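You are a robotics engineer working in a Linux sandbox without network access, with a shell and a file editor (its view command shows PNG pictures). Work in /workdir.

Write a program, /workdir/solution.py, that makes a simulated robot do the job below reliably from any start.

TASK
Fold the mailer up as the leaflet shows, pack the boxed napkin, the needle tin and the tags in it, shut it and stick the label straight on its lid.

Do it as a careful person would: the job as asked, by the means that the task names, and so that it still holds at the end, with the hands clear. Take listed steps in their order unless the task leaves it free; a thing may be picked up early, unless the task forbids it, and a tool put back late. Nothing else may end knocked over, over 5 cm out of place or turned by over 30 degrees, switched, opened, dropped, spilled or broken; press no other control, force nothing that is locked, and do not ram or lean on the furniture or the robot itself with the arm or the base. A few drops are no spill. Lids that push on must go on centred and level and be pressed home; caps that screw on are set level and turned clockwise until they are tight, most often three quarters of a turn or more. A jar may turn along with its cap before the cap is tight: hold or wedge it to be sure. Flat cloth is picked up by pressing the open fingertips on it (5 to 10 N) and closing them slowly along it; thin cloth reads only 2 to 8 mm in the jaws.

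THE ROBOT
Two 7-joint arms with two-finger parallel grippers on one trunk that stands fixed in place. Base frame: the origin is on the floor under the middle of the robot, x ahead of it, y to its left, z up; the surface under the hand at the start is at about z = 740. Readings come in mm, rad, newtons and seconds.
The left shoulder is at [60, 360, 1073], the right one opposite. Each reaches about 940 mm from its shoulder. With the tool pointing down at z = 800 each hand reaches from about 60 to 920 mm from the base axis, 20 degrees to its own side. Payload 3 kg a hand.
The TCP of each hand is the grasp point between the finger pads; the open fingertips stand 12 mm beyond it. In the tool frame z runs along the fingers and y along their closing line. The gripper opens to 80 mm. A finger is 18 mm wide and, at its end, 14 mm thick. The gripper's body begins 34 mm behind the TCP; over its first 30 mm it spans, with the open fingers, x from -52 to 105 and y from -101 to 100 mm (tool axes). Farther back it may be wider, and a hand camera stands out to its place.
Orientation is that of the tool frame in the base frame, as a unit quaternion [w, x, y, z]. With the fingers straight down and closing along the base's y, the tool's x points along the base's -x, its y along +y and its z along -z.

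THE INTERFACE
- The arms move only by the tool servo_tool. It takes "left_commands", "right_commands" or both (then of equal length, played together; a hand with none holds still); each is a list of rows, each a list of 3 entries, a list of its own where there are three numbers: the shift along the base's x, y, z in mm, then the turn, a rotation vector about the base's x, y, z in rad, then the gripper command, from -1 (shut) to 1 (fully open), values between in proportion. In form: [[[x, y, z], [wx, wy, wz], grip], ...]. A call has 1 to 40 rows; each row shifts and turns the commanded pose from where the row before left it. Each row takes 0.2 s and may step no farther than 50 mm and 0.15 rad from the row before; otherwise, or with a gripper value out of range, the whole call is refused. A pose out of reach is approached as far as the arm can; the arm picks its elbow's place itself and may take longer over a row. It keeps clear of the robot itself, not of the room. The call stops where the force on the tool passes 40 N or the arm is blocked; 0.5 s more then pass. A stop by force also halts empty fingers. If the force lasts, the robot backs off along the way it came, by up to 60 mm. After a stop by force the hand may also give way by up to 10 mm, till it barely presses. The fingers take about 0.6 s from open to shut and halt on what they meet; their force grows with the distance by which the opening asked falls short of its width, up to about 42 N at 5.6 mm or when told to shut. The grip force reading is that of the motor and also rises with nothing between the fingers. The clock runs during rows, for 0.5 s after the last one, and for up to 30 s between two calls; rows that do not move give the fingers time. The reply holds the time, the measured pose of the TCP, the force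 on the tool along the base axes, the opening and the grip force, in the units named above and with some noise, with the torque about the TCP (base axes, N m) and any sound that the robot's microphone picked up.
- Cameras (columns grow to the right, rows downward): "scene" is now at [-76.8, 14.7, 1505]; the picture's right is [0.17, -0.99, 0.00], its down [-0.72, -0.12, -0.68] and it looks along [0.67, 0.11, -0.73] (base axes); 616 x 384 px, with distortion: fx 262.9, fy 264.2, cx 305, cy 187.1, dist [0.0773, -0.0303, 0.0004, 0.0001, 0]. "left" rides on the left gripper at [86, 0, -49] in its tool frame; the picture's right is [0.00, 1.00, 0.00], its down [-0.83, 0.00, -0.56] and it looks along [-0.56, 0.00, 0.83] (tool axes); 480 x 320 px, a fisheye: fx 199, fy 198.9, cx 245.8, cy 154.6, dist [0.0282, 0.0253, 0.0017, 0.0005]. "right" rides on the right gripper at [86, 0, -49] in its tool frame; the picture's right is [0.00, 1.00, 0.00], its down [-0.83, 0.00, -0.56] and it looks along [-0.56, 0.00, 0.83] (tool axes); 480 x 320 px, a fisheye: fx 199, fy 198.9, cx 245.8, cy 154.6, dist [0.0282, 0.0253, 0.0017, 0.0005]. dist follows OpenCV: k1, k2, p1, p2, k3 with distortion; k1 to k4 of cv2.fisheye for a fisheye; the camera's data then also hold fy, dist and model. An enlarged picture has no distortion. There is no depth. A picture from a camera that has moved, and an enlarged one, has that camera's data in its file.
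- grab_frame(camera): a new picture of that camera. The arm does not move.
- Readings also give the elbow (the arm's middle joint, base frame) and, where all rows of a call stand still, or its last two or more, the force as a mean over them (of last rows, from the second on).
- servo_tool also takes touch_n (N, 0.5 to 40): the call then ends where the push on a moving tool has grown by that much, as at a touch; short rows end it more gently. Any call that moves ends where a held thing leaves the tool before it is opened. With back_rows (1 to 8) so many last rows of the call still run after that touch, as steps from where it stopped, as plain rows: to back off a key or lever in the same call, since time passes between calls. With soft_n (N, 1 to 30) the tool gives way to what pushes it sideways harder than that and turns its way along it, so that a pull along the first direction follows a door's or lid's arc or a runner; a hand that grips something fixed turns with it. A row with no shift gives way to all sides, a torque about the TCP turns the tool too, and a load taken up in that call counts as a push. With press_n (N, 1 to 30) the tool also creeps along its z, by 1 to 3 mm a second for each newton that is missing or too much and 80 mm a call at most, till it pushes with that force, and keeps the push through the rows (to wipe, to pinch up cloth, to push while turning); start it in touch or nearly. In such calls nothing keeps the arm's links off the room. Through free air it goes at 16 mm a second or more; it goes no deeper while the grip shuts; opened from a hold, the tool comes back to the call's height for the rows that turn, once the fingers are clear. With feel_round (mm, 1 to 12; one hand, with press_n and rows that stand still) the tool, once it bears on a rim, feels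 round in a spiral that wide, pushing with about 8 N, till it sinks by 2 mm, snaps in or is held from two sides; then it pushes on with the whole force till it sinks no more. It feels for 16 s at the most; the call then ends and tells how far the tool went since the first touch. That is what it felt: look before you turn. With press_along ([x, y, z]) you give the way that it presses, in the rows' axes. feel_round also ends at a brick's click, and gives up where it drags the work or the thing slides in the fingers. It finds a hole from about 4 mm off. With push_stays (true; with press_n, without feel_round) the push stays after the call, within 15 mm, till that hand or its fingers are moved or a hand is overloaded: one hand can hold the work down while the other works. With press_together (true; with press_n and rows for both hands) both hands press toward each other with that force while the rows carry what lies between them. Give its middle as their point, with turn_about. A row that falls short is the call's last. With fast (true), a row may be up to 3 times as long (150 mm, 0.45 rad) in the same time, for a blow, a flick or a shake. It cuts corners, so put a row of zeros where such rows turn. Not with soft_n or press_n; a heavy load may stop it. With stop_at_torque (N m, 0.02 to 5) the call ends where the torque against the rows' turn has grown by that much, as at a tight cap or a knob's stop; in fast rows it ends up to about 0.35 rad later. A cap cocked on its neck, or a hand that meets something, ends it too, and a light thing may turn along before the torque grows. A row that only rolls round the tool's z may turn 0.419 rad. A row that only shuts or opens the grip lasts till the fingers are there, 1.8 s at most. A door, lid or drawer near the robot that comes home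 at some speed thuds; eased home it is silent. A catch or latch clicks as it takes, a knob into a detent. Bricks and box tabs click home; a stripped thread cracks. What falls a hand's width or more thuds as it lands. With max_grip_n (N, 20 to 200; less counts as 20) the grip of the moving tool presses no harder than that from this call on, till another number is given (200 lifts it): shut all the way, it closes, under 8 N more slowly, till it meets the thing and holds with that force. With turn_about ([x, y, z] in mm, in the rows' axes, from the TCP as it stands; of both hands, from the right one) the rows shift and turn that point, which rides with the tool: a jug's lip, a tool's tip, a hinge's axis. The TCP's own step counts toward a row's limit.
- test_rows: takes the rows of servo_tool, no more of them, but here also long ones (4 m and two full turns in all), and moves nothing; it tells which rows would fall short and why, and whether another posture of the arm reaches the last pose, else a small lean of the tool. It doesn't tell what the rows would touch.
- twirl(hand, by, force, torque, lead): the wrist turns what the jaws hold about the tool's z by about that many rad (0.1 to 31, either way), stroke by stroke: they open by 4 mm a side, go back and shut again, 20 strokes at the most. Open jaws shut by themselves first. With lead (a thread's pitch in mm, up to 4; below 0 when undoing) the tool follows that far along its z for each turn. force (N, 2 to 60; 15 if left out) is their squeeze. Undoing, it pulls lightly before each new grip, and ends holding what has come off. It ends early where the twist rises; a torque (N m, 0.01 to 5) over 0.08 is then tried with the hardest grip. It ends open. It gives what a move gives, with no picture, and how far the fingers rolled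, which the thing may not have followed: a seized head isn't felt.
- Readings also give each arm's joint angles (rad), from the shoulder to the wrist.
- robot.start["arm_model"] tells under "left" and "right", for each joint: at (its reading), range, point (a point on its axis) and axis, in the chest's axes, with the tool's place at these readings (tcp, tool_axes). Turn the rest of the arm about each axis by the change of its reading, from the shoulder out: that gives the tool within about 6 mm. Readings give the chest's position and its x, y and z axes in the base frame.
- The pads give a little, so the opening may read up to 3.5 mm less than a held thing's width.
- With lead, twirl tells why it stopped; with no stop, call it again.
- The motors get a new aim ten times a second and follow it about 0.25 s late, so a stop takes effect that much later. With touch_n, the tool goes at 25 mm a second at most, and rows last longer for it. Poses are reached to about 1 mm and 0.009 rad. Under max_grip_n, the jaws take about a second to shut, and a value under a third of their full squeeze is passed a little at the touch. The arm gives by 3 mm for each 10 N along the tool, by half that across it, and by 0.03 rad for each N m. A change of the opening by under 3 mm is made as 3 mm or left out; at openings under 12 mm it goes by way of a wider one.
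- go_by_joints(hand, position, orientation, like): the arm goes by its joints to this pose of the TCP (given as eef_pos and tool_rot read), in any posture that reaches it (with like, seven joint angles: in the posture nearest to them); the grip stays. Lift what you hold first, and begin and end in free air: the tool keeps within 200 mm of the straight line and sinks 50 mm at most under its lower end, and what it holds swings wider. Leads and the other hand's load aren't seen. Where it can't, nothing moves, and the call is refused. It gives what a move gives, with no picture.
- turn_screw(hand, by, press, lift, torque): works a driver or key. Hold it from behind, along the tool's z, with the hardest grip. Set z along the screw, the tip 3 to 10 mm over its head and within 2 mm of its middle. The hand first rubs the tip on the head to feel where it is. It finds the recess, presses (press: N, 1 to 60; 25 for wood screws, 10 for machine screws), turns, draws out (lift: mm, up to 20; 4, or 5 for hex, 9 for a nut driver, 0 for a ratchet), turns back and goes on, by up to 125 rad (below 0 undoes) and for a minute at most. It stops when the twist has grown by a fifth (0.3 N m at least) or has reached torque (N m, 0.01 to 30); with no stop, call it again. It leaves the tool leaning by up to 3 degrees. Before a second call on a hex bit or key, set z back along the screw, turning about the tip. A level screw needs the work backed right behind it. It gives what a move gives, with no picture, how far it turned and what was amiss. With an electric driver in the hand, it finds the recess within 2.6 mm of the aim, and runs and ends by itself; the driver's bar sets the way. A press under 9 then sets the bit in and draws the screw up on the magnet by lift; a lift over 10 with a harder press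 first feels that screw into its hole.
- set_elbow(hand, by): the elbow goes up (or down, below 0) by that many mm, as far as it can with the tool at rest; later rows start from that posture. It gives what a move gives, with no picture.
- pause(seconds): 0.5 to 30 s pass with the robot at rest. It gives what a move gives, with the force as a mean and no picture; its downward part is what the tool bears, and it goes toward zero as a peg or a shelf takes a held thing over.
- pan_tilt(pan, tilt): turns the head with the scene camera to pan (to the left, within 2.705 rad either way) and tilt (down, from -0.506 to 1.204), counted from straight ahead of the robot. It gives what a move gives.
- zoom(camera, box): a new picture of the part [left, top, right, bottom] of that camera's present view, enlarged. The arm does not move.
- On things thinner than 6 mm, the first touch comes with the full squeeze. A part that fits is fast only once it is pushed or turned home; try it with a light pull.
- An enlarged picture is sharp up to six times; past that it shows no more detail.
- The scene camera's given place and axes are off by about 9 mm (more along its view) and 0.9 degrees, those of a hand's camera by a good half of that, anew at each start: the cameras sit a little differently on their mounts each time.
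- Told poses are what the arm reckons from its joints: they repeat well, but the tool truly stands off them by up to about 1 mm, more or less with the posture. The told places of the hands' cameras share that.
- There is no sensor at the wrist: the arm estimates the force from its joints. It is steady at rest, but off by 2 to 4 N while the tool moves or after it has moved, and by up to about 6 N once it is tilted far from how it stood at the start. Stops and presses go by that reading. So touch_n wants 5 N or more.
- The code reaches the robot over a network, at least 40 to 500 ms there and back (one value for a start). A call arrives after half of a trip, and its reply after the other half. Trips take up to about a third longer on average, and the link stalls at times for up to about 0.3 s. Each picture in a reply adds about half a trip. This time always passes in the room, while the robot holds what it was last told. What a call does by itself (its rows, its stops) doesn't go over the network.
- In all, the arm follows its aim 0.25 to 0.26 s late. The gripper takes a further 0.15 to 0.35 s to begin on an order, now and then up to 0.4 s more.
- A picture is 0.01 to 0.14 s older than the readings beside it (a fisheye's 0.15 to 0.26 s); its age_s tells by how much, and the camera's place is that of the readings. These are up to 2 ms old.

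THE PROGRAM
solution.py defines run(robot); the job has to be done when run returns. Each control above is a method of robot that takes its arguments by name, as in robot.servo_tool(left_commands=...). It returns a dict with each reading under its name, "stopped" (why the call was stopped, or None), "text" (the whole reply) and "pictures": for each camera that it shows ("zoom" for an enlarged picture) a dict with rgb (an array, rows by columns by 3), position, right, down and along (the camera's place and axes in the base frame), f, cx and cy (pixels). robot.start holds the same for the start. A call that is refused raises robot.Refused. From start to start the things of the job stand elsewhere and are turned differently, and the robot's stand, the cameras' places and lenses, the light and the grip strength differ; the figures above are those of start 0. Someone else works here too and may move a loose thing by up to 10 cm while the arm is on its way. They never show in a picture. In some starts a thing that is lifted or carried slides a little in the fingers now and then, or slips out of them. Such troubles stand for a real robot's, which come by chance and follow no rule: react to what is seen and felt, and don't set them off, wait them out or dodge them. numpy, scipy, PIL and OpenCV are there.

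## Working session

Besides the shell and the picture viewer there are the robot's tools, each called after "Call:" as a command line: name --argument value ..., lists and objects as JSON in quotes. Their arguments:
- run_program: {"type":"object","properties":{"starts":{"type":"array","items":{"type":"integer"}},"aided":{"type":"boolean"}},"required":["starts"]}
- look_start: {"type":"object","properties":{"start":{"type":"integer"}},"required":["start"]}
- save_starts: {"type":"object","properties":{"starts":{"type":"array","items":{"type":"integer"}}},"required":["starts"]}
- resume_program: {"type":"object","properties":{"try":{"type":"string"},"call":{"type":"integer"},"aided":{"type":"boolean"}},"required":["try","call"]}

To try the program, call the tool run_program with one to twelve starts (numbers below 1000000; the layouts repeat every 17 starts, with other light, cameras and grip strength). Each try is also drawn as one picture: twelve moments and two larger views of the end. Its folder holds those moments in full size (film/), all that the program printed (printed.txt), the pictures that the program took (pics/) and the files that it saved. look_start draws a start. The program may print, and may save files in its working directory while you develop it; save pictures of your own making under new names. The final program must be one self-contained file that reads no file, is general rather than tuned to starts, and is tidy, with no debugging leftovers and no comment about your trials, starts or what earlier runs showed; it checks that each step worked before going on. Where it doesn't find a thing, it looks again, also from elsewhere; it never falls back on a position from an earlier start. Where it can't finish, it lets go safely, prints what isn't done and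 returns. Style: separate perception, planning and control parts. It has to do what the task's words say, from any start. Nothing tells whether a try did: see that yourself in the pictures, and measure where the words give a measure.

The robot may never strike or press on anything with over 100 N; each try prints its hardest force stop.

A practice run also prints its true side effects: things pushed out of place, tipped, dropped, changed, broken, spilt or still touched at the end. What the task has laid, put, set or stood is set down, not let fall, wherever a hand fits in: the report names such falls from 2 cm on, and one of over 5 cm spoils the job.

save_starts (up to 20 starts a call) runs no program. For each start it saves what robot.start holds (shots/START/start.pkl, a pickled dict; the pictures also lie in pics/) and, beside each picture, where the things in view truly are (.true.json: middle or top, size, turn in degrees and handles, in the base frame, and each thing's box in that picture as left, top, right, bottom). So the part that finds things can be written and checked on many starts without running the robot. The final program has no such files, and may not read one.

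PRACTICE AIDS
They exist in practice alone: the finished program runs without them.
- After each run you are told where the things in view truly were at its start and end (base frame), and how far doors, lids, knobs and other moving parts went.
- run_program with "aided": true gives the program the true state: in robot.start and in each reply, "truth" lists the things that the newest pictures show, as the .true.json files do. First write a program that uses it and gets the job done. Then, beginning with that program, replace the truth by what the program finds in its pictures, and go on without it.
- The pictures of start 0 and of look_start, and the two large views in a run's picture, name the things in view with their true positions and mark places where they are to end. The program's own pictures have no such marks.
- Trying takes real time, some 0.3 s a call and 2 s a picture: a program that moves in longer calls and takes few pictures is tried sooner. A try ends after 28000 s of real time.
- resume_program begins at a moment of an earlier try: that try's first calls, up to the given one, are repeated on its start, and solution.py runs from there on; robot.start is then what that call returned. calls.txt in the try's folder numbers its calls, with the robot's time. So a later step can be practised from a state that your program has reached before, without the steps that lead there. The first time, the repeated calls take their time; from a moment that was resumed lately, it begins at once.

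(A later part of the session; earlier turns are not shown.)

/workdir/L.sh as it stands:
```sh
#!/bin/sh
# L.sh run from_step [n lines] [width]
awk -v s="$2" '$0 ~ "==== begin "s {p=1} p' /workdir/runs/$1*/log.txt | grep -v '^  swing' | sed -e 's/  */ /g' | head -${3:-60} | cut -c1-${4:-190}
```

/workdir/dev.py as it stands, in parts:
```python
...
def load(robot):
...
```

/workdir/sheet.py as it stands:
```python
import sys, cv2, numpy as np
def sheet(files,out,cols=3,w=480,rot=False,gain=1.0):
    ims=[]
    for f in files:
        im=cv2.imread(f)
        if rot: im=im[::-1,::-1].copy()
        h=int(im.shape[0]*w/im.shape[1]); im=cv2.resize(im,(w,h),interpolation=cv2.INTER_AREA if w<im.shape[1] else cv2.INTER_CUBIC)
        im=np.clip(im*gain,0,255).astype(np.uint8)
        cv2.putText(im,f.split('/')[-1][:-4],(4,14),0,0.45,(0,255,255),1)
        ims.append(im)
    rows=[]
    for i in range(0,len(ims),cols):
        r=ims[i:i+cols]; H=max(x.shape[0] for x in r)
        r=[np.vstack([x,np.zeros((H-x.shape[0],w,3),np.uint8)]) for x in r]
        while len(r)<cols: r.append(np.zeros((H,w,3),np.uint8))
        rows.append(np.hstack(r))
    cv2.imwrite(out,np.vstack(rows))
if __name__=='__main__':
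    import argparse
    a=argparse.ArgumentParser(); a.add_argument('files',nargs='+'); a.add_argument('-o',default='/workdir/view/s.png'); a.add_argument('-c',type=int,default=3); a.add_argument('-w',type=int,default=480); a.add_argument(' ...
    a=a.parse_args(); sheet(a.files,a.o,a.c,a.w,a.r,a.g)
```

```bash
cd /workdir && cat src/p2_perception.py
```

```text
# =============================================================================
# Perception
# =============================================================================

TEAL, WOOD = 0.12, -0.065
WOOD_COLOUR = np.array([1.25, 1.0, 0.75])
MOUNT_SPREAD = np.array([6, 6, 10, 0.6, 0.6, 0.6])


class Camera:
    """What is learnt about a camera: its colour gains and the errors of its told place and tilt."""

    def __init__(self, picture):
        self.gains, self.errors = np.ones(3), np.zeros(6)
        view = View(self, picture)
        pixels = view.project(grid(np.arange(480, 900, 10), np.arange(-550, 600, 10), [TABLE_Z]))
        colours = np.stack([view.read(channel, pixels) for channel in view.channels], -1)
        colours = colours[colours.sum(1) > 120]
        if len(colours) > 100:
            shares = colours / colours.mean(1, keepdims=True)
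            warmth = shares[:, 0] - shares[:, 2]
            self.gains = WOOD_COLOUR / np.median(shares[warmth > np.percentile(warmth, 55)], 0)


class View:
    """A picture with its colour maps. An enlarged picture names the whole one that it is a part of."""

    def __init__(self, camera, picture, whole=None):
        self.camera, self.picture, self.place = camera, picture, np.array(picture["position"])
        self.axes = np.array([picture["right"], picture["down"], picture["along"]])
        self.carrier = self.axes if whole is None else whole.axes
        self.channels = red, green, blue = cv2.split((picture["rgb"] * camera.gains).astype(np.float32))
        self.shape = red.shape
        self.light = (red + green + blue) / 3
        self.cyan = (green + blue) / 2 - red
        total = cv2.GaussianBlur(3 * self.light, (0, 0), 0.7) + 12
        self.teal = cv2.GaussianBlur(self.cyan, (0, 0), 0.7) / total
        self.yellow = cv2.GaussianBlur((red + green) / 2 - blue, (0, 0), 0.7) / total

    @property
    def position(self):
        return self.place + self.camera.errors[:3] @ self.carrier

    def onto(self, origin, axes):
        """The same picture, as if the plane with this origin and these axes were the table."""
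        view = copy.copy(self)
        view.place = (self.place - origin) @ axes + BASE.origin
        view.axes, view.carrier = self.axes @ axes, self.carrier @ axes
        return view

    def project(self, points):
        tilt = turn(self.camera.errors[3:] @ self.carrier, 1.0)
        x, y, z = np.moveaxis((np.asarray(points, float) - self.position) @ (tilt @ self.axes.T), -1, 0)
        lens = self.picture
        if lens.get("model") == "fisheye":
            radius = np.maximum(np.hypot(x, y), 1e-9)
            angle = np.minimum(np.arctan2(radius, z), 1.7)
            scale = angle * np.polyval([*lens["dist"][3::-1], 1], angle ** 2) / radius
            a, b = x * scale, y * scale
        else:
            a, b = (np.clip(v / np.maximum(z, 1.0), -1.5, 1.5) for v in (x, y))
            if lens.get("dist") is not None:
                k1, k2, p1, p2, k3 = lens["dist"]
                r2 = a * a + b * b
                scale = np.polyval([k3, k2, k1, 1], r2)
                a, b = (a * scale + 2 * p1 * a * b + p2 * (r2 + 2 * a * a),
                        b * scale + 2 * p2 * a * b + p1 * (r2 + 2 * b * b))
        return np.stack([a, b], -1) * (lens["f"], lens.get("fy", lens["f"])) + (lens["cx"], lens["cy"])

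    def scale(self, points):
        """Pixels to a millimetre at the points."""
        return self.picture["f"] / np.linalg.norm(points - self.position, axis=-1)

    @staticmethod
    def read(image, pixels):
        """The image's values at the pixels, and 0 outside it."""
        flat = pixels.reshape(-1, 2).astype(np.float32)
        rows = np.resize(flat, (len(flat) // 1024 + 1, 1024, 2))
        return cv2.remap(image, rows, None, cv2.INTER_LINEAR).ravel()[:len(flat)].reshape(pixels.shape[:-1])

    def cover(self, polygons):
        """A mask of the pixels that polygons in space cover."""
        mask = np.zeros(self.shape, np.float32)
        for polygon in polygons:
            cv2.fillPoly(mask, [np.round(self.project(polygon) * 16).astype(np.int32)], 1.0, shift=4)
        return mask

    def verdict(self, points):
        """1 where the card's colour shows at the points, -1 for the table's, else 0."""
        teal = self.read(self.teal, self.project(points))
        return (teal > TEAL) * 1.0 - (teal < WOOD)


class Outline:
    """The mailer's silhouette as one view ought to show it, matched with the edges that it does show."""

    def __init__(self, view, frame, folds, reach):
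        mailer = Mailer(folds)
        faces = np.array([frame.to_base(mailer.rim(height=k * Mailer.CARD / 2)) for k in (-1, 1)])
        pixels = view.project(faces)
        middle = view.project(frame.to_base(mailer.rim()))
        ahead = mailer.points(Mailer.OWNER, Mailer.RIM + Mailer.OUTWARD[:, ::-1] * (1, -1))
        normal = unit(view.project(frame.to_base(ahead)) - middle)[:, ::-1] * (1, -1)
        outward = view.project(frame.to_base(mailer.rim(outside=1.0))) - middle
        normal *= np.sign((normal * outward).sum(1))[:, None]
        face = (pixels * normal).sum(-1).argmax(0)
        pixels = pixels[face, np.arange(len(face))]
        scale = view.scale(faces[0])
        cover = view.cover(rim[Mailer.OWNER == k] for rim in faces for k in range(len(Mailer.PANELS)))

        def beside(image, steps):
            return view.read(image, pixels[:, None] + normal[:, None] * steps[..., None])

        margin = np.maximum(3.0, 3.5 * scale)[:, None]
        free = beside(cover, margin * (0.7, 1.5)).max(1) < 0.5
        inner, outer = beside(view.teal, margin * (-1, 1)).T
        self.wrong = free & ((inner < WOOD) & (beside(cover, -1.5 * margin)[:, 0] > 0.5) | (outer > TEAL))
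        self.right = free & (inner > TEAL) & (outer < WOOD)

        span = int(reach * scale.max()) + 6
        steps = np.arange(-span, span + 1.0)[None]
        teal, cyan = beside(view.teal, steps), beside(view.cyan, steps)
        edge = ((teal[:, :-7] > TEAL) & (teal[:, 1:-6] > TEAL) & (teal[:, 6:-1] < WOOD) & (teal[:, 7:] < WOOD)
                & (cyan[:, 3:-4] + cyan[:, 3:-4] >= cyan[:, :-7] + cyan[:, 7:])
                & (cyan[:, 4:-3] + cyan[:, 4:-3] < cyan[:, :-7] + cyan[:, 7:]))
        first = np.where(edge, np.abs(steps[:, 3:-4] + 0.5), np.inf).argmin(1)
        window = np.take_along_axis(cyan, first[:, None] + np.arange(8), 1)
        high, low = window[:, :2].mean(1), window[:, 6:].mean(1)
        gap = steps[0, first] + 1.6 + (window[:, 2:6] - low[:, None]).sum(1) / np.maximum(high - low, 1.0)
        self.found = free & edge.any(1) & (np.abs(gap) < reach * scale + 1.0)

        self.view, self.normal = view, normal[self.found]
        self.height = ((face - 0.5) * Mailer.CARD)[self.found]
        self.edge = ((pixels * normal).sum(1) + gap)[self.found]
        self.noise = np.hypot(0.35, 0.5 * scale[self.found])

    def errors(self, frame, mailer):
        points = mailer.points(Mailer.OWNER[self.found], Mailer.RIM[self.found], self.height)
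        return ((self.view.project(frame.to_base(points)) * self.normal).sum(1) - self.edge) / self.noise


class Sighting(NamedTuple):
    """The mailer as it was seen: how many outline points agree, and the share that do not."""

    frame: Frame
    folds: dict
    support: int
    misfit: float

    @property
    def trusted(self):
        return self.support >= 25 and self.misfit < 0.2


def fit_mailer(views, frame, folds, loose=None, calibrate=(), reaches=(14, 9, 5, 3)):
    """Fit the mailer's place to the views, and with it the folds in loose (name: spread) and some cameras' errors."""
    loose = loose or {}
    prior = np.array([*frame, *(folds.get(name, 0.0) for name in loose), *np.zeros(6 * len(calibrate))])
    spread = np.array([8, 8, 3, *loose.values(), *np.tile(MOUNT_SPREAD, len(calibrate))])
    guess = np.concatenate([prior[:3 + len(loose)], *(camera.errors for camera in calibrate)])

    def unpack(values):
        for camera, errors in zip(calibrate, values[3 + len(loose):].reshape(-1, 6)):
            camera.errors = errors
        return Frame(*values[:3]), {**folds, **dict(zip(loose, values[3:]))}

    def residuals(values, outlines, tolerance):
        place, angles = unpack(values)
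        mailer = Mailer(angles)
        seen = np.concatenate([outline.errors(place, mailer) for outline in outlines])
        return np.concatenate([tolerance * np.arcsinh(seen / tolerance), (values - prior) / spread])

    for reach in reaches:
        outlines = [Outline(view, *unpack(guess), reach) for view in views]
        guess = least_squares(residuals, guess, args=(outlines, reach / 3), x_scale=spread, max_nfev=6).x
    place, angles = unpack(guess)
    outlines = [Outline(view, place, angles, reaches[-1]) for view in views]
    right, wrong = sum(o.right.sum() for o in outlines), sum(o.wrong.sum() for o in outlines)
    return Sighting(place, angles, right, wrong / max(right + wrong, 1))


def agreement(views, frame, folds):
    """Pixels of card less pixels of table under the mailer's silhouette."""
    rim = frame.to_base(Mailer(folds).rim())
    polygons = [rim[Mailer.OWNER == k] for k in range(len(Mailer.PANELS))]
    return sum((view.cover(polygons) * ((view.teal > TEAL) * 1.0 - (view.teal < WOOD))).sum() for view in views)


def search_mailer(views, folds, frames):
    """The row of frames that best puts the mailer's outline between teal and table."""
    mailer = Mailer(folds)
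    inside, outside = mailer.rim(outside=-9.0)[::4], mailer.rim(outside=12.0)[::2]
    score = np.zeros(len(frames))
    for view in views:
        typical = Frame(*np.median(frames, 0))
        rim = typical.to_base(mailer.rim())
        cover = view.cover(rim[Mailer.OWNER == k] for k in range(len(Mailer.PANELS)))
        around = outside[view.read(cover, view.project(typical.to_base(outside))) < 0.5]
        for part in np.array_split(np.arange(len(frames)), len(frames) // 2000 + 1):
            score[part] += view.verdict(to_base_all(frames[part], inside)).mean(1)
            score[part] -= view.verdict(to_base_all(frames[part], around)).sum(1) / max(len(around), 1)
    return Frame(*frames[score.argmax()])


def find_blank(view):
    """The flat blank anywhere on the table, or None."""
    cells = grid(np.arange(250, 1050, 10), np.arange(-600, 750, 10), [TABLE_Z])
    teal = (view.verdict(cells) > 0).reshape(80, -1).astype(np.uint8)
    count, _, stats, centres = cv2.connectedComponentsWithStats(cv2.erode(teal, np.ones((5, 5))))
    if count < 2:
        return None
    column, row = centres[1 + stats[1:, cv2.CC_STAT_AREA].argmax()]
    near = np.arange(-108, 109, 12)
    coarse = search_mailer([view], {}, grid(250 + 10 * row + near, -600 + 10 * column + near, np.arange(-180, 180, 6)))
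    sighting = fit_mailer([view], coarse, {}, reaches=(25, 18, 12, 8))
    return sighting.frame if sighting.support >= 60 and sighting.misfit < 0.35 else None


def likeness(view, name):
    """For each pixel, from -1 to 1: does it look like that thing?"""
    wood = view.light[(view.teal < WOOD) & (view.yellow > 0.08)]
    light = view.light / (np.percentile(wood, 70) if len(wood) > 200 else np.percentile(view.light, 80))
    pale = [(0.06 - view.yellow) / 0.03, (view.teal + 0.07) / 0.03]
    signs = {"board": [(view.teal + 0.04) / 0.04],
             "feeder": [(0.5 - light) / 0.1, (0.1 - view.teal) / 0.03, (0.03 - view.yellow) / 0.03],
             "tags": [(view.yellow - 0.175) / 0.035],
             "needle tin": [(view.teal - 0.105) / 0.04],
             "boxed napkin": [(0.014 - view.teal) / 0.02, (light - 0.5) / 0.1, *pale],
             "label": [(0.07 - view.teal) / 0.05, (light - 0.72) / 0.25, *pale]}[name]
    return np.clip(np.min(signs, 0), -1, 1).astype(np.float32)


def block_scores(view, image, block, frames, bands):
    """For each row of frames, from -1 to 1: how well the block's silhouette fits the image."""
    rim, outward = rim_samples(Block(BASE, *block[1:]).corners()[[0, 2, 6, 4], :2], max(block.length / 10, 2 * bands[0]))
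    edge = to_base_all(frames, np.column_stack([rim, np.full(len(rim), block.top)]))
    out = to_base_all(frames, np.column_stack([rim + outward, np.full(len(rim), block.top)])) - edge
    edge[..., 2] -= (((view.position - edge) * out).sum(-1) > 0) * (block.top - block.bottom)
    pixels = view.project(edge)
    across = view.project(edge + out) - pixels
    steps = [view.read(image, pixels - band * across) - view.read(image, pixels + band * across) for band in bands]
    return np.mean(steps, (0, 2)) / 2


def find_block(views, name, block, span=12.0, turns=8.0):
    """The block at its best place within span and turns of where it was, and how well it fits there."""
    images = [likeness(view, name) for view in views]
    step = min(block.width / 6, max(span / 4, 1.5))
    while True:
        turn_step = np.degrees(step / (0.5 * max(block.length, block.width)))
        shifts = step * np.arange(-np.ceil(span / step), np.ceil(span / step) + 1)
        frames = block.frame + grid(shifts, shifts, np.linspace(-turns, turns, 1 + 2 * round(turns / turn_step)))
        bands = (max(1.0, step), max(2.5, 2 * step))
        scores = np.concatenate([np.mean([block_scores(view, image, block, part, bands)
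                                          for view, image in zip(views, images)], 0)
                                 for part in np.array_split(frames, len(frames) // 4000 + 1)])
        block = block._replace(frame=Frame(*frames[scores.argmax()]))
        if step < 0.6:
            return block, np.mean([block_scores(view, image, block, [block.frame], (3.0, 5.0))
                                   for view, image in zip(views, images)])
        span, turns, step = 1.5 * step, min(turns, 1.5 * turn_step), step / 2.5


def find_board(view):
    """The order board, with its y toward the feeder, or None."""
    frames = grid(np.arange(380, 900, 14), np.arange(-450, 60, 14), np.arange(-180, 180, 10))
    patches = (("feeder", 1, grid((-44, 44), (52, 95, 140), [FEEDER_TOP])),
               ("feeder", 1, grid((-20, 20), (108, 140), [FEEDER_TOP])),
               ("label", 1, grid((-12, 12), (28, 50, 72), [FEEDER_TOP])),
               ("board", 1, grid((-80, 0, 80), (-145, -90), [BOARD_TOP])),
               ("board", -1, grid((-115, 115), (-170, -100), [0])))
    scores = sum(sign * view.read(likeness(view, name), view.project(to_base_all(frames, points))).mean(1)
                 for name, sign, points in patches)
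    board = Block(Frame(*frames[scores.argmax()]), 190.0, 320.0, 0.0, BOARD_TOP)
    board, score = find_block([view], "board", board, span=24, turns=12)
    return board if scores.max() > 2.5 and score > 0.4 else None


class Room:
    """A map of the table: its front edge, and how far each spot is from walls and things other than the job's."""

    CELL, CORNER, SIZE = 8.0, np.array([200.0, -900.0]), (120, 205)

    def __init__(self, scene, views, blank, board):
        cells = grid(*(self.CORNER[k] + self.CELL * np.arange(self.SIZE[k]) for k in (0, 1)), [TABLE_Z])
        x, y = cells[:, :2].T.reshape(2, *self.SIZE)
        near_blank = cv2.dilate(self._paint(blank.to_base(Mailer({}).rim()), Mailer.OWNER), np.ones((5, 5))) > 0
        near_board = board.distance(cells).reshape(self.SIZE) < 30
        lit = scene.read(scene.light * (scene.teal < WOOD), scene.project(cells)).reshape(self.SIZE)
        profile = np.percentile(lit[:, np.abs(y[0]) < 560], 70, axis=1)
        self.edge = x[np.argmax(profile > 0.78 * np.median(profile[40:70])), 0]
        wood = np.any([view.verdict(cells) < 0 for view in views], 0).reshape(self.SIZE)
        taken = ~(wood | near_blank | near_board)
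        first = np.argmax(x[:, 0] > self.edge + 30)
        taken[:first] = taken[first] & (y[0] < -400)
        taken = cv2.morphologyEx(taken.astype(np.uint8), cv2.MORPH_OPEN, np.ones((4, 4)))
        labels = cv2.connectedComponents(taken)[1]
        tall = (taken > 0) & np.isin(labels, np.concatenate([labels[-1], labels[:, 0]]))
        self._to_any, self._to_tall = self._distances(taken > 0), self._distances(tall)

    def _paint(self, points, owners):
        mask = np.zeros(self.SIZE, np.uint8)
        for owner in set(owners):
            cv2.fillPoly(mask, [np.round(self._cells(points[owners == owner])).astype(np.int32)], 1)
        return mask

    def _cells(self, points):
        return ((points[..., :2] - self.CORNER) / self.CELL)[..., ::-1]

    def _distances(self, mask):
        outside, inside = (cv2.distanceTransform(part.astype(np.uint8), cv2.DIST_L2, 5) for part in (~mask, mask))
        return (outside - inside - 0.5) * self.CELL

    def clearance(self, points):
        cells = np.clip(self._cells(points), 0, np.array(self.SIZE[::-1]) - 1)
        over_flat_things = np.maximum(View.read(self._to_any, cells), 3 * (points[..., 2] - TABLE_Z - 10))
        return np.minimum(View.read(self._to_tall, cells), over_flat_things)
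```

```bash
cd /workdir && ./L.sh 089_start0 needle_tin 60 200 | grep -E "FIND|TROUB|_set_in|_in_box|hover" | sed -n '9,26p' | cut -c1-180; ls runs/089_start0/pics | grep png | tail -14; cat > /tmp/v1.py <<'E'
import pickle,sys,numpy as np,cv2
P,c=pickle.load(open(sys.argv[1]+'/pics.pkl','rb'))
t0,t1=float(sys.argv[2]),float(sys.argv[3])
ims=[]
for control,kw,pics,truth,t in P:
    if control in('grab_frame','zoom') and t is not None and t0<=t<=t1:
        for k,p in pics.items():
            im=cv2.resize(p['rgb'][...,::-1],(480,320)); im=np.ascontiguousarray(im); cv2.putText(im,f'{k} {t:.0f}',(5,20),0,0.6,(0,0,255),2); ims.append(im)
n=int(sys.argv[4]) if len(sys.argv)>4 else 3
ims=ims[:9]
while len(ims)%n: ims.append(np.zeros_like(ims[0]))
cv2.imwrite('/workdir/view/s.png',np.vstack([np.hstack(ims[i:i+n]) for i in range(0,len(ims),n)]))
print(len(ims))
E
python3 /tmp/v1.py runs/089_start0 1325 1385
```

```text
 hover:1475 t1353 r at(456,96,175) lag(0,-1,0) F(1,1,-1) w32 | lw92 rw91 napkin(2,0,11)y0.0
 hover:1487 t1357 r at(0,0,175) lag(0,0,0) F(1,0,0) w32 | L-86 lw92 rw91 napkin(2,0,11)y0.0 le tin(-3,0,177)y0.0
 _set_in:2015 t1365 r at(0,0,37) lag(0,0,0) F(1,1,1) w32 | napkin(0,1,11)y0.0 le tin(-3,1,39)y1.0
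 _set_in:2016 t1367 r at(0,0,26) lag(0,0,0) F(1,0,1) w32 | napkin(0,1,11)y0.0 le tin(-2,0,28)y1.0
 _set_in:2017 t1368 r at(0,0,26) lag(0,0,0) F(1,1,2) w41 | napkin(0,1,11)y0.0 le tin(-2,0,27)y1.0
 hover:1475 t1370 r at(0,0,174) lag(0,0,-1) F(1,1,0) w41 | L-86 lw92 rw91 napkin(0,1,11)y0.0 le tin(-2,0,27)y1.0
 hover:1487 t1372 r at(0,0,175) lag(0,0,0) F(1,1,0) w41 | L-86 lw92 rw91 napkin(0,1,11)y0.0 le tin(-2,0,27)y1.0
 FIND _in_box:2028 needle tin (508,160,-65) score 0.63 err[-26.5 43.9] yaw1.3 z27 0.0s
 TROUBLE ('the needle tin does not show in the box',) ['perform:2220', 'needle_tin:2053', '_stow:2046'] F89 B89 L-86 T66 lo90 lt91 li88 lfe89 lbe89 lw92 ro90 rt92 ri87 rfe89 rbe89 
 hover:1487 t1375 r at(0,0,175) lag(0,0,0) F(1,1,0) w41 | L-86 lw92 rw91 napkin(0,1,11)y0.0 le tin(-2,0,27)y1.0
 FIND _in_box:2028 needle tin (508,160,-65) score 0.63 err[-26.2 43.7] yaw1.3 z27 0.0s
 hover:1487 t1382 r at(473,193,250) lag(0,0,0) F(1,-1,1) w80 | lw92 rw91 napkin(0,1,11)y0.0 le tin(-2,0,27)y1.0
 FIND _spot:1573 needle tin (481,261,25) score 0.54 err[ 26. -76.7] yaw-88.5 z27 0.1s
 FIND _spot:1574 needle tin (483,262,25) score 0.55 err[ 23.4 -77.2] yaw-89.3 z27 0.0s
 FIND _spot:1573 tags (772,-1,178) score 0.03 err[-31.9 74.7] yaw-72.7 z14 0.1s
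 FIND _spot:1574 tags (779,-8,185) score 0.03 err[-16. 70.2] yaw-79.7 z14 0.0s
 hover:1487 t1389 r at(0,0,175) lag(0,0,0) F(0,0,2) w75 | L-86 lw92 napkin(0,1,11)y0.0 le tin(-2,0,27)y1.0
 FIND still_there:1597 needle tin (476,262,24) score 0.33 err[ 31.3 -79.4] yaw-88.3 z27 0.0s
773_right.png
778_right.png
782_right.png
785_right.png
792_right.png
795_right.png
803_right.png
807_right.png
812_right.png
816_right.png
833_right.png
837_right.png
843_right.png
853_zoom.pngTraceback (most recent call last):
  File "/tmp/v1.py", line 12, in <module>
    cv2.imwrite('/workdir/view/s.png',np.vstack([np.hstack(ims[i:i+n]) for i in range(0,len(ims),n)]))
                                      ~~~~~~~~~^^^^^^^^^^^^^^^^^^^^^^^^^^^^^^^^^^^^^^^^^^^^^^^^^^^^^^
    return _nx.concatenate(arrs, 0, dtype=dtype, casting=casting)
           ~~~~~~~~~~~~~~~^^^^^^^^^^^^^^^^^^^^^^^^^^^^^^^^^^^^^^^
ValueError: need at least one array to concatenate
```

View /workdir/view/s.png

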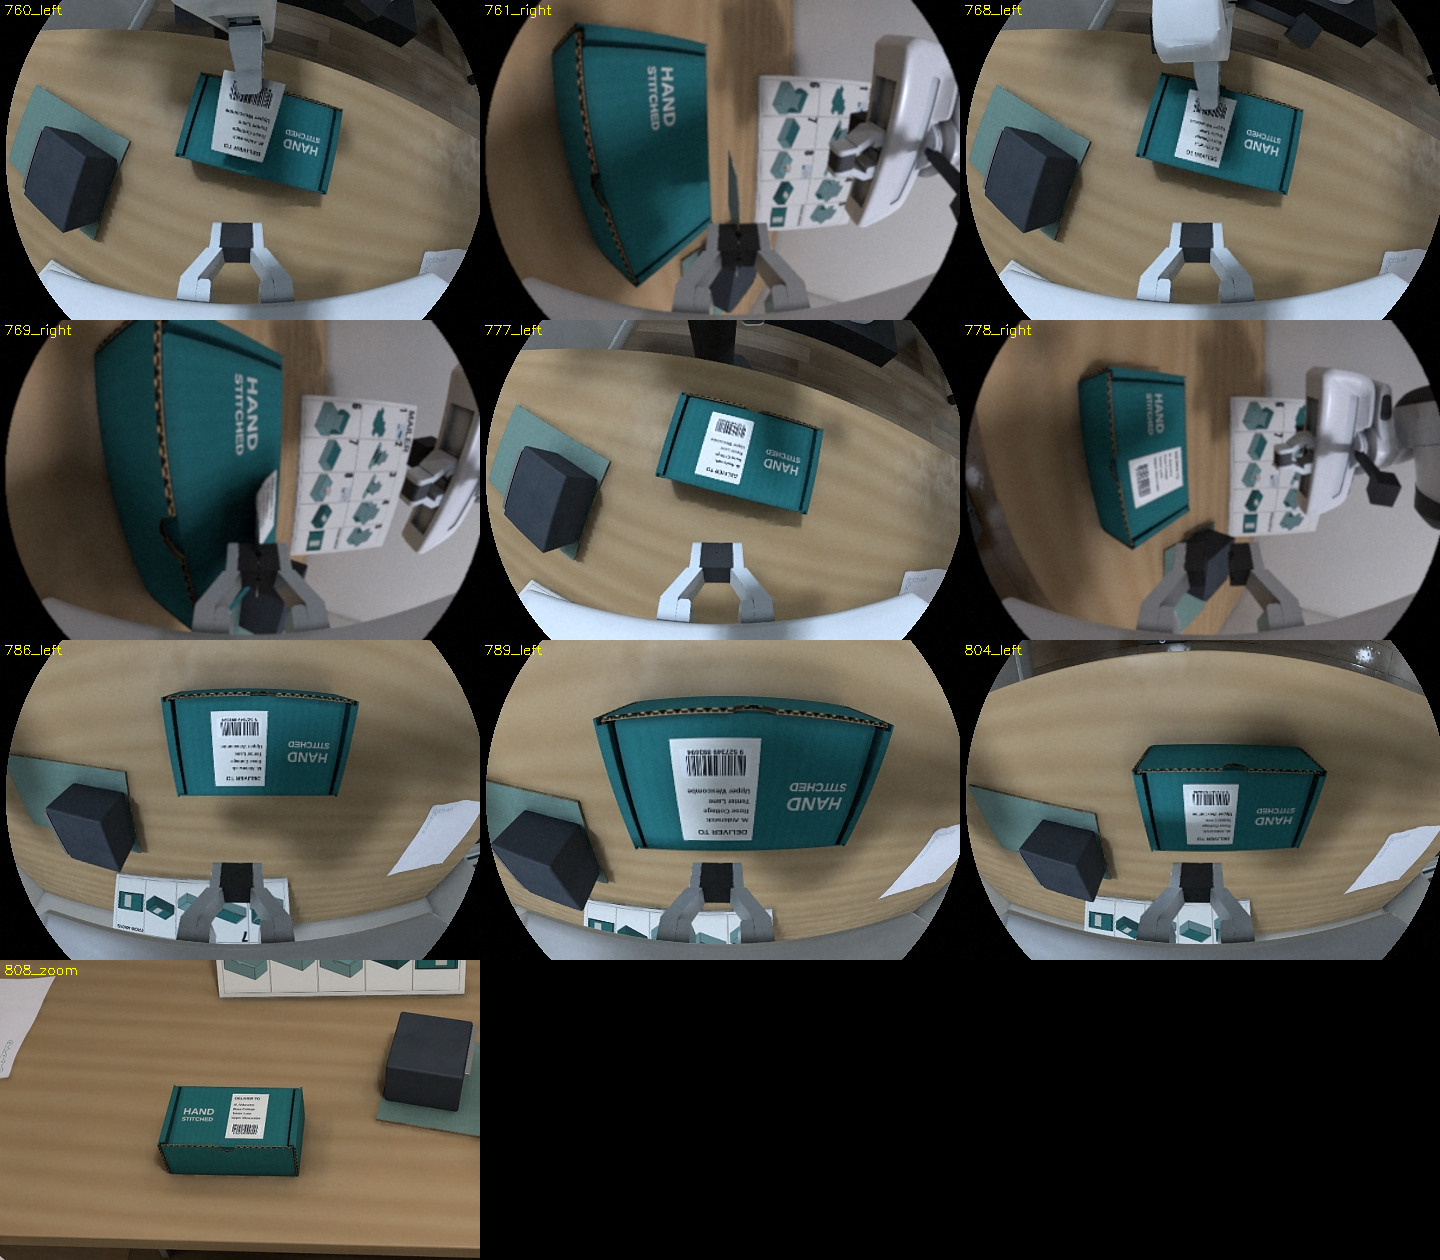

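```bash
cd /workdir && P=runs/089_start0/pics; python3 sheet.py $P/778_right.png $P/792_right.png $P/803_right.png $P/807_right.png $P/812_right.png $P/853_zoom.png -w 480 -c 3 -g 1.3; ls $P | tail -42 | grep png | tr '\n' ' '
```

```text
742_right.png 746_right.png 749_right.png 756_right.png 759_right.png 760_zoom.png 764_right.png 773_right.png 778_right.png 782_right.png 785_right.png 792_right.png 795_right.png 803_right.png 807_right.png 812_right.png 816_right.png 833_right.png 837_right.png 843_right.png 853_zoom.png 
```

View /workdir/view/s.png

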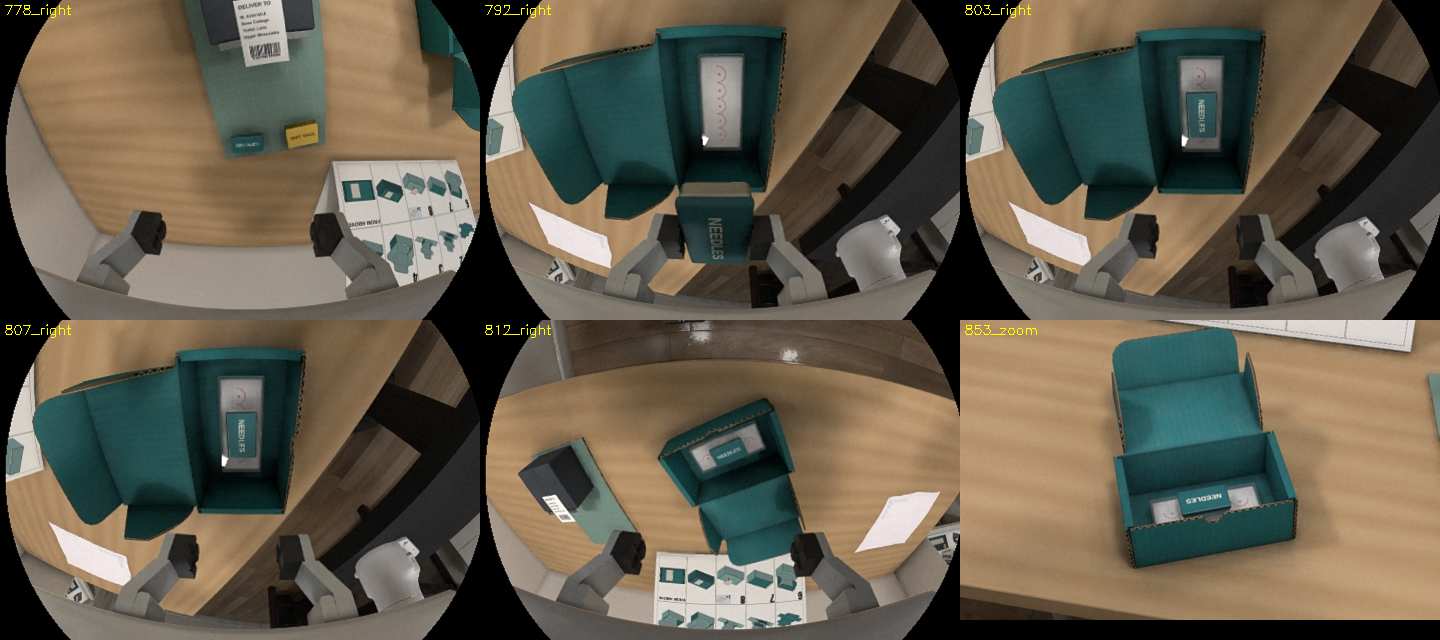

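```bash
cd /workdir && for r in 089_start0 089_start10 088_start0 088_start10; do echo $r; grep -E "^  _lift:|^==== begin|STOP _lift" runs/$r/log.txt | sed -e 's/  */ /g' | awk '/begin/{n++} n>=2 && n<=3' | cut -c1-110; done
```

```text
089_start0
==== begin left_inner_wall
 _lift:1744 t109 l at(-231,1,1) lag(-4,1,0) F(-10,-2,0) w44 | 
 _lift:1745 t111 l at(-223,1,33) lag(-3,1,2) F(-8,-2,1) w44 | lt14 li15
 _lift:1747 t112 l at(-241,0,9) lag(-1,0,1) F(1,-4,0) w44 | 
 _lift:1749 t114 l at(-236,0,1) lag(-1,0,0) F(-2,-2,0) w44 | 
 _lift:1744 t117 l at(-231,0,2) lag(-4,0,1) F(-13,-1,-1) w44 | 
 _lift:1745 t120 l at(-209,1,53) lag(-1,0,2) F(-5,-3,0) w44 | lt18 li30
 _lift:1747 t122 l at(-240,0,8) lag(0,0,0) F(1,-4,0) w44 | lt2 li9
 _lift:1750 t125 l at(-185,0,47) lag(0,0,0) F(-2,-4,0) w44 | lt14 li61
==== begin right_inner_wall
 _lift:1744 t172 r at(233,0,0) lag(5,0,0) F(10,2,3) w44 | 
 _lift:1745 t174 r at(225,0,31) lag(4,0,0) F(8,0,2) w44 | rt14 ri14
 _lift:1747 t175 r at(241,0,8) lag(0,0,0) F(0,1,0) w44 | 
 _lift:1749 t177 r at(237,0,1) lag(1,0,0) F(1,2,0) w44 | 
 _lift:1744 t180 r at(232,0,0) lag(4,0,0) F(11,1,3) w44 | 
 _lift:1745 t183 r at(209,0,51) lag(1,0,0) F(3,3,1) w44 | rt15 ri35
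 _lift:1747 t185 r at(241,0,9) lag(0,0,1) F(-1,3,2) w44 | ri12
 _lift:1750 t188 r at(187,1,50) lag(1,1,4) F(5,0,7) w44 | rt8 ri66
089_start10
==== begin left_inner_wall
 _lift:1744 t89 l at(-231,0,2) lag(-3,0,1) F(-8,-1,1) w44 | 
 _lift:1745 t91 l at(-224,0,33) lag(-3,0,1) F(-5,-2,2) w44 | lt14 li14
 _lift:1747 t92 l at(-241,0,8) lag(0,0,0) F(2,0,2) w44 | 
 _lift:1749 t94 l at(-237,0,1) lag(-1,0,1) F(1,1,1) w44 | 
 _lift:1744 t96 l at(-231,0,1) lag(-3,0,1) F(-7,0,0) w44 | 
 _lift:1745 t99 l at(-209,0,52) lag(-1,0,1) F(-2,-2,3) w44 | lt28 li19
 _lift:1747 t101 l at(-240,0,8) lag(0,0,0) F(1,0,1) w44 | lt8 li4
 _lift:1750 t104 l at(-186,0,48) lag(0,0,1) F(1,0,1) w44 | lt23 li51
==== begin right_inner_wall
 _lift:1744 t146 r at(230,0,2) lag(5,0,0) F(10,-1,2) w44 | 
 STOP _lift:1745 stopped in row 3 (left hand): the force on the tool passed its limit a
 _lift:1745 t152 r at(218,0,32) lag(0,0,0) F(-2,-1,0) w44 | 
 _lift:1747 t154 r at(239,0,7) lag(1,0,-1) F(1,-1,2) w44 | 
 _lift:1749 t156 r at(234,0,1) lag(0,0,0) F(1,-1,2) w44 | 
 _lift:1744 t158 r at(228,0,1) lag(3,0,0) F(7,0,2) w44 | 
 _lift:1745 t161 r at(206,0,52) lag(1,0,0) F(4,-3,-1) w44 | ro2 rt31 ri16
 _lift:1747 t163 r at(238,0,8) lag(0,0,0) F(-3,-2,2) w44 | rt10
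 _lift:1750 t166 r at(183,1,48) lag(0,1,1) F(3,1,4) w43 | rt30 ri43
088_start0
==== begin left_inner_wall
 _lift:1716 t101 l at(-237,0,1) lag(-1,1,1) F(0,-4,-1) w44 | 
 _lift:1717 t104 l at(-232,0,2) lag(-4,0,1) F(-9,-1,0) w44 | 
 _lift:1720 t105 l at(-232,0,1) lag(-5,0,1) F(-10,-1,0) w44 | 
 _lift:1721 t107 l at(-224,0,33) lag(-3,0,2) F(-7,-3,0) w44 | lt14 li15
 _lift:1723 t108 l at(-240,-1,8) lag(0,0,0) F(1,-3,0) w44 | 
 _lift:1725 t111 l at(-236,0,1) lag(-1,0,1) F(-1,-2,0) w44 | 
 _lift:1720 t113 l at(-232,-1,1) lag(-5,-1,1) F(-9,-1,-1) w44 | 
 _lift:1721 t116 l at(-209,0,54) lag(-2,0,2) F(-4,-3,0) w44 | lt25 li23
 _lift:1723 t118 l at(-240,-1,9) lag(0,-1,1) F(0,-2,0) w44 | lt7 li6
 _lift:1726 t122 l at(-186,-1,48) lag(-1,-1,1) F(-1,-3,1) w44 | lt23 li52
==== begin right_inner_wall
 _lift:1716 t165 r at(236,0,0) lag(0,0,0) F(1,2,1) w44 | 
 _lift:1717 t167 r at(233,1,0) lag(4,1,1) F(10,1,2) w44 | 
 _lift:1720 t168 r at(232,1,1) lag(5,1,1) F(12,1,3) w44 | 
 _lift:1721 t170 r at(225,0,31) lag(3,0,0) F(7,0,3) w44 | rt14 ri14
 _lift:1723 t172 r at(240,1,9) lag(1,1,1) F(-1,1,1) w44 | 
 _lift:1725 t174 r at(237,0,0) lag(1,0,1) F(0,2,0) w44 | 
 _lift:1720 t177 r at(231,1,0) lag(4,1,0) F(7,2,2) w44 | 
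 _lift:1721 t180 r at(209,1,51) lag(2,1,1) F(3,2,0) w44 | rt18 ri32
 _lift:1723 t182 r at(240,2,9) lag(1,2,1) F(0,2,1) w44 | rt3 ri10
 _lift:1726 t185 r at(186,2,47) lag(2,2,1) F(2,3,3) w44 | rt15 ri59
088_start10
==== begin left_inner_wall
 _lift:1716 t86 l at(-236,-1,1) lag(0,-1,1) F(0,0,1) w44 | 
 _lift:1717 t88 l at(-232,0,2) lag(-4,-1,1) F(-7,0,1) w44 | 
 _lift:1720 t89 l at(-231,0,2) lag(-5,0,1) F(-10,0,1) w44 | 
 _lift:1721 t91 l at(-223,0,33) lag(-3,0,2) F(-7,-1,3) w44 | lt14 li14
 _lift:1723 t92 l at(-240,-1,9) lag(0,-1,1) F(3,0,2) w44 | 
 _lift:1725 t94 l at(-236,0,2) lag(-1,0,1) F(1,0,1) w44 | 
 _lift:1720 t97 l at(-231,0,2) lag(-5,0,1) F(-10,-1,1) w44 | 
 _lift:1721 t99 l at(-208,0,53) lag(-1,0,1) F(-2,0,2) w44 | lt15 li34
 _lift:1723 t101 l at(-240,-1,8) lag(0,-1,0) F(3,-1,-1) w44 | li11
 _lift:1726 t104 l at(-185,-1,47) lag(0,-1,0) F(0,1,1) w44 | lt11 li64
==== begin right_inner_wall
 _lift:1716 t144 r at(235,0,2) lag(0,0,0) F(0,-2,0) w44 | 
 _lift:1717 t146 r at(229,0,2) lag(1,0,0) F(1,-2,2) w44 | 
 _lift:1720 t147 r at(229,0,2) lag(5,0,0) F(9,-3,4) w44 | 
 _lift:1721 t149 r at(221,0,33) lag(2,0,1) F(8,-1,1) w44 | rt14 ri14
 _lift:1723 t150 r at(240,0,9) lag(0,0,1) F(-1,-3,2) w44 | 
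 _lift:1725 t152 r at(236,0,2) lag(0,0,0) F(0,0,1) w44 | 
 _lift:1720 t155 r at(228,1,2) lag(4,1,0) F(9,-4,1) w44 | 
 _lift:1721 t158 r at(206,0,52) lag(0,0,0) F(0,-1,-2) w44 | rt7
 _lift:1723 t160 r at(240,0,8) lag(1,0,0) F(-2,0,1) w44 | rt7
 STOP _lift:1726 stopped in row 10 (left hand): the force on the tool passed its limit 
 _lift:1726 t168 r at(186,0,46) lag(1,0,0) F(0,0,0) w44 | rt9 ri2
 _lift:1716 t215 r at(236,-1,2) lag(0,-1,0) F(1,-1,0) w44 | rt9 ri2
 _lift:1717 t218 r at(230,0,2) lag(1,0,1) F(3,-1,1) w44 | rt9 ri2
 _lift:1720 t219 r at(229,0,2) lag(4,0,0) F(10,-2,3) w44 | rt9 ri2
 _lift:1721 t221 r at(219,0,33) lag(1,0,1) F(2,-2,-2) w44 | ro6 rt19 ri8
 _lift:1723 t222 r at(240,0,8) lag(0,0,0) F(0,2,1) w44 | rt9 ri2
 _lift:1725 t224 r at(236,0,2) lag(1,0,1) F(0,-1,0) w44 | rt9 ri2
 _lift:1720 t227 r at(229,0,2) lag(4,0,0) F(9,-1,3) w44 | rt9 ri2
 _lift:1721 t230 r at(207,0,53) lag(1,0,1) F(2,-1,-1) w44 | ro11 rt25 ri13
 _lift:1723 t232 r at(241,-1,9) lag(1,-1,1) F(-3,-1,2) w44 | rt8
 _lift:1726 t235 r at(185,0,48) lag(1,0,1) F(2,0,1) w44 | rt26 ri47
```

```bash
cd /workdir && cat ed.py && cat src/p5_planner.py && sed -n 1,204p src/p1_geometry.py | grep -n "class \|def " 
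```

```text
def edit(f,*pairs):
    f='/workdir/src/'+[x for x in __import__('os').listdir('/workdir/src') if x.startswith(f)][0] if not f.endswith('.py') else f
    s=open(f).read()
    for a,b in pairs:
        if isinstance(a,tuple):
            assert s.count(a[0])==1,(f,a[0],s.count(a[0]))
            i=s.index(a[0]); j=s.index(a[1],i+1) if a[1] else len(s); s=s[:i]+b+s[j:]
        else:
            assert s.count(a)==1,(f,a,s.count(a)); s=s.replace(a,b)
    open(f,'w').write(s)


# =============================================================================
# Planning: where to work, and how to take things
# =============================================================================

class Planner:
    """Weighs poses by the arms' reach and by the room that the hands and the card have."""

    def __init__(self, arms, room, things):
        self.arms, self.room, self.things = arms, room, things

    def crowding(self, points, margin, blocks=None):
        """0 for a set of points that has the margin all round, and 1 where it touches."""
        gap = self.room.clearance(points).min(-1)
        for block in self.things.values() if blocks is None else blocks:
            gap = np.minimum(gap, block.distance(points).min(-1))
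        return (np.maximum(margin - gap, 0) / margin) ** 2

    def hand_cost(self, hand, pose, frames, margin=20.0, blocks=None):
        """What speaks against a pose, in each row of frames."""
        points = to_base_all(frames, np.vstack([pose.position, pose.position + pose.axes.T, hand_points(pose)]))
        axes = np.swapaxes(points[:, 1:4] - points[:, :1], 1, 2)
        return self.arms[hand].strain(points[:, 0], axes) + self.crowding(points[:, 4:], margin, blocks)

    def card_cost(self, frames, folds):
        """What speaks against the mailer lying in each row of frames."""
        rim = Mailer(folds).rim()
        middle = to_base_all(frames, [rim.mean(0)])[:, 0, 0]
        return self.crowding(to_base_all(frames, rim[::4]), 15.0) + (np.maximum(self.room.edge + 75 - middle, 0) / 25) ** 2

    def task_cost(self, task, frames, folds):
        cost = self.card_cost(frames, folds)
        cost += (np.maximum(self.room.edge + 22 - to_base_all(frames, task.borne)[..., 0].min(1), 0) / 20) ** 2
        return cost + sum(self.hand_cost(hand, pose, frames) for hand, pose in task.poses)

    def placement(self, task, folds, now):
        """Where the mailer is to lie for the task: now, if that is about as good as any place."""
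        def cost(frames):
            off = np.column_stack([frames[:, :2] - task.nominal[:2], wrap(frames[:, 2] - task.nominal.yaw)])
            way = sum(self.card_cost(np.array([now.toward(Frame(*frame), share) for frame in frames]), folds)
                      for share in (0.4, 0.7))
            return ((off / (70, 70, 14)) ** 2).sum(1) + 6 * self.task_cost(task, frames, folds) + way

        frames = task.nominal + grid(np.arange(-75, 126, 25), np.arange(-100, 126, 25), np.arange(-24, 25, 8))
        frames = frames[cost(frames).argmin()] + grid((-16, -8, 0, 8, 16), (-16, -8, 0, 8, 16), (-5, -2.5, 0, 2.5, 5))
        costs = cost(frames)
        return now if cost(np.array([now]))[0] < costs.min() + 0.7 else Frame(*frames[costs.argmin()])

    def cage(self, now, goal):
        """A pose for each hand, in opposite notches of the flat blank, that can take it to the goal."""
        way = np.array([now.toward(goal, share) for share in np.linspace(0, 1, 5)])
        options = []
        for diagonal in (-1, 1):
            chosen, total = {}, 0.0
            for hand, side in SIDES.items():
                away = unit(now.to_local(self.arms[hand].shoulder)[:2])
                poses = [(in_corner(side, side * diagonal, tool(spin, *(lean * away))), lean)
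                         for spin in (0, 90, 180, 270) for lean in (0, 12, 24)]
                costs = [self.hand_cost(hand, pose, way).max() + lean / 25 + 0.1 * self._twist(hand, pose, way)
                         for pose, lean in poses]
                chosen[hand], total = poses[np.argmin(costs)][0], total + min(costs)
            options.append((total, diagonal, chosen))
        return min(options)[2]

    def _twist(self, hand, pose, way):
        """How far the wrist is rolled from the middle of its range on a way; a jump over its stop counts heavily."""
        arm = self.arms[hand]
        rolls = np.array([arm.posture(Frame(*frame).place(pose))[6] for frame in way])
        return np.abs(rolls - arm.limits[6].mean()).max() + 100 * (np.ptp(rolls) > np.pi)

    def carrier(self, now, goal, handles):
        """The one of the handles (hand, pose) by which the mailer can best be slid to the goal."""
        way = np.array([now.toward(goal, share) for share in np.linspace(0, 1, 4)])
        return min(handles, key=lambda handle: self.hand_cost(*handle, way).max() + 0.05 * self._twist(*handle, way))

    def posture(self, hand, poses):
        """Joint angles for the first pose from which all can be reached in a row, and the least room on that way."""
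        arm, best = self.arms[hand], (None, -1.0)
        for elbow, twist, roll in itertools.product((0, -0.7, 0.7), (0, -1.6, 1.6), (-2.3, -0.8, 0.7)):
            way = [arm.posture(poses[0]) * (1, 1, 0, 1, 0, 1, 0) + (-elbow, 0, elbow, 0, twist, 0, roll)]
            for pose in poses:
                if way[-1] is not None:
                    way.append(arm.solve(pose, way[-1]))
            if way[-1] is not None:
                joints = np.concatenate([arm.forward(angles)[1][3:] for angles in way[1:]])
                room = min(*map(arm.room, way[1:]), (self.room.clearance(joints).min() - 70) / 150)
                best = max(best, (way[1], room), key=lambda option: option[1])
        return best

    def label_grip(self):
        """The slant at which the right hand can best take the label."""
        label = self.things["label"].frame

        def merit(grip):
            poses = [label.place(pose) for pose in grip.taking()]
            crowding = self.crowding(hand_points(poses[1])[None], 30.0, [])[0]
            return min(self.posture("right", poses)[1], 0.4) - crowding - abs(grip.slant) / 300 - 0.1 * (grip.slant > 15)

        return max((LabelGrip(slant, slant / 4.5) for slant in (0, -15, 15, -30, 30, -45, 45, -55)), key=merit)


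class Picker:
    """Plans how the right hand gets an item into the box."""

    def __init__(self, planner, name, box):
        self.planner, self.box, self.item = planner, box, planner.things[name]
        self.blocks = [block for other, block in planner.things.items() if other not in (name, "board")] + [open_box(box)]
        self.grips = grips(self.item, (0, -10, 10, -20, 20))

    def _hand_cost(self, pose, frames):
        return 4 * self.planner.hand_cost("right", pose, frames, 14.0, self.blocks)

    def _grip_costs(self, frames):
        return np.array([self._hand_cost(grip.around(), frames) + abs(grip.offset) / 200 + 0.2 * (grip.span > self.item.width)
                         for grip in self.grips])

    def _way_costs(self, ways):
        """What speaks against sliding the item through each series of frames, and taking it up at its end."""
        rim = rim_samples(self.item._replace(frame=BASE).corners()[[0, 2, 6, 4], :2], 10.0)[0]
        swept = to_base_all(ways.reshape(-1, 3), np.column_stack([rim, np.ones(len(rim))])).reshape(len(ways), -1, 3)
        blocks = [block for block in self.blocks if block.bottom < self.item.top] + [self.planner.things["board"]] * (self.item.bottom < 1)
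        board = self.planner.things["board"]
        tipped = (board.distance(to_base_all(ways[:, -1], [(0, 0, 0)]))[:, 0] > -5.9) & (board.distance(swept[:, -len(rim):]).min(1) < 0)
        return (self._grip_costs(ways[:, -1]).min(0) + 0.3 * tipped + np.linalg.norm(ways[:, -1, :2] - self.item.frame[:2], axis=1) / 400
                + 4 * self.planner.crowding(swept, 6.0, blocks) + 5 * (ways[:, -1, 0] < self.planner.room.edge + 60))

    @staticmethod
    def _ways(start, shifts):
        return np.array([[start.moved(*(share * shift[:2])) for share in (0.1, 0.4, 0.7, 1)] for shift in shifts])

    def grip(self):
        """The best upright grip where the item lies, and what speaks against it."""
        costs = self._grip_costs([self.item.frame])[:, 0]
        return self.grips[costs.argmin()], costs.min()

    def _pushes(self):
        for heading, distance in itertools.product((0, 90, 180, 270), (25, 50, 70, 85, 110)):
            way = self._ways(self.item.frame, [rz(heading) @ (distance, 0, 0)])
            cost = self._way_costs(way)[0]
            for spin, along, across in itertools.product((0, 180), (0, -15), (0, -12, 12, -24, 24)):
                poses = pushing(self.item, heading, distance, spin, along, across)
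                yield Shift(cost + max(self._hand_cost(pose, [self.item.frame])[0] for pose in poses)
                            + (abs(along) + abs(across)) / 100, *poses, False, Frame(*way[0, -1]))

    def _drags(self):
        """A leaning hand reaches farther, and one that is set askew keeps clear of more; the item turns to fit it."""
        frame = self.item.frame
        shifts = [rz(heading) @ (distance, 0, 0) for heading in range(0, 360, 15) for distance in (40, 70, 100, 135, 170, 210)]
        for offset, skew in itertools.product((-48, 48), (-20, 0, 20)) if self.item.length > 80 else [(0, 0)]:
            start = frame.moved(offset, 0, skew).moved(-offset, 0)
            ways = self._ways(start, shifts)
            way_costs = self._way_costs(ways) + abs(skew) / 60 + 0.3
            for grip in grips(self.item, [offset], (0, -15, 15, -30, 30, -40, 40)):
                pose = grip.around(30 if skew else 20)
                floor = 5.0 * (hand_points(pose)[FINGER_POINTS:, 2].min() < self.item.top)
                moving = self._hand_cost(grip.around(0), ways.reshape(-1, 3)).reshape(len(ways), -1).max(1)
                costs = way_costs + abs(grip.lean) / 100 + floor + np.maximum(self._hand_cost(pose, [start]), moving)
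                goal = Frame(*ways[costs.argmin(), -1])
                yield Shift(costs.min(), frame.local(start.place(pose)), frame.local(goal.place(pose)), True, goal)

    def shift(self):
        """The push or drag that best frees the item."""
        return min(itertools.chain(self._pushes(), self._drags()), key=lambda shift: shift.cost)

    def turned(self, grip):
        """Is it easier on the wrist to turn the item round on its way into the box?"""
        arm = self.planner.arms["right"]
        roll = arm.posture(self.item.frame.place(grip.around()))[6]
        poses = [self.box.place(grip.in_box(0, turned)) for turned in (False, True)]
        return bool(np.argmin([abs(arm.posture(pose)[6] - roll) + 5 * arm.strain(*pose[:2]) for pose in poses]))
17:class Trouble(Exception):
29:def sin(angle):
33:def cos(angle):
37:def wrap(angle, period=360.0):
41:def unit(vectors):
45:def turn(axis, angle):
49:def rx(angle):
53:def ry(angle):
57:def rz(angle):
61:def grid(*axes):
66:class Pose(NamedTuple):
73:    def shifted(self, x=0.0, y=0.0, z=0.0):
76:    def raised(self, z):
79:    def drawn_back(self, distance):
82:    def opened(self, width):
86:class Frame(NamedTuple):
94:    def origin(self):
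98:    def axes(self):
101:    def to_base(self, points):
104:    def to_local(self, points):
107:    def place(self, pose):
110:    def local(self, pose):
113:    def moved(self, x, y, yaw=0.0):
116:    def toward(self, other, share):
120:    def offset(self, other, radius=150.0):
128:def to_base_all(frames, points):
135:class Block(NamedTuple):
144:    def corners(self):
148:    def distance(self, points):
154:def rim_samples(polygon, spacing):
167:class Panel(NamedTuple):
174:def mailer_panels():
175:    def mirrored(points, sx=1, sy=1):
178:    def across(half):
181:    def along(half):
```

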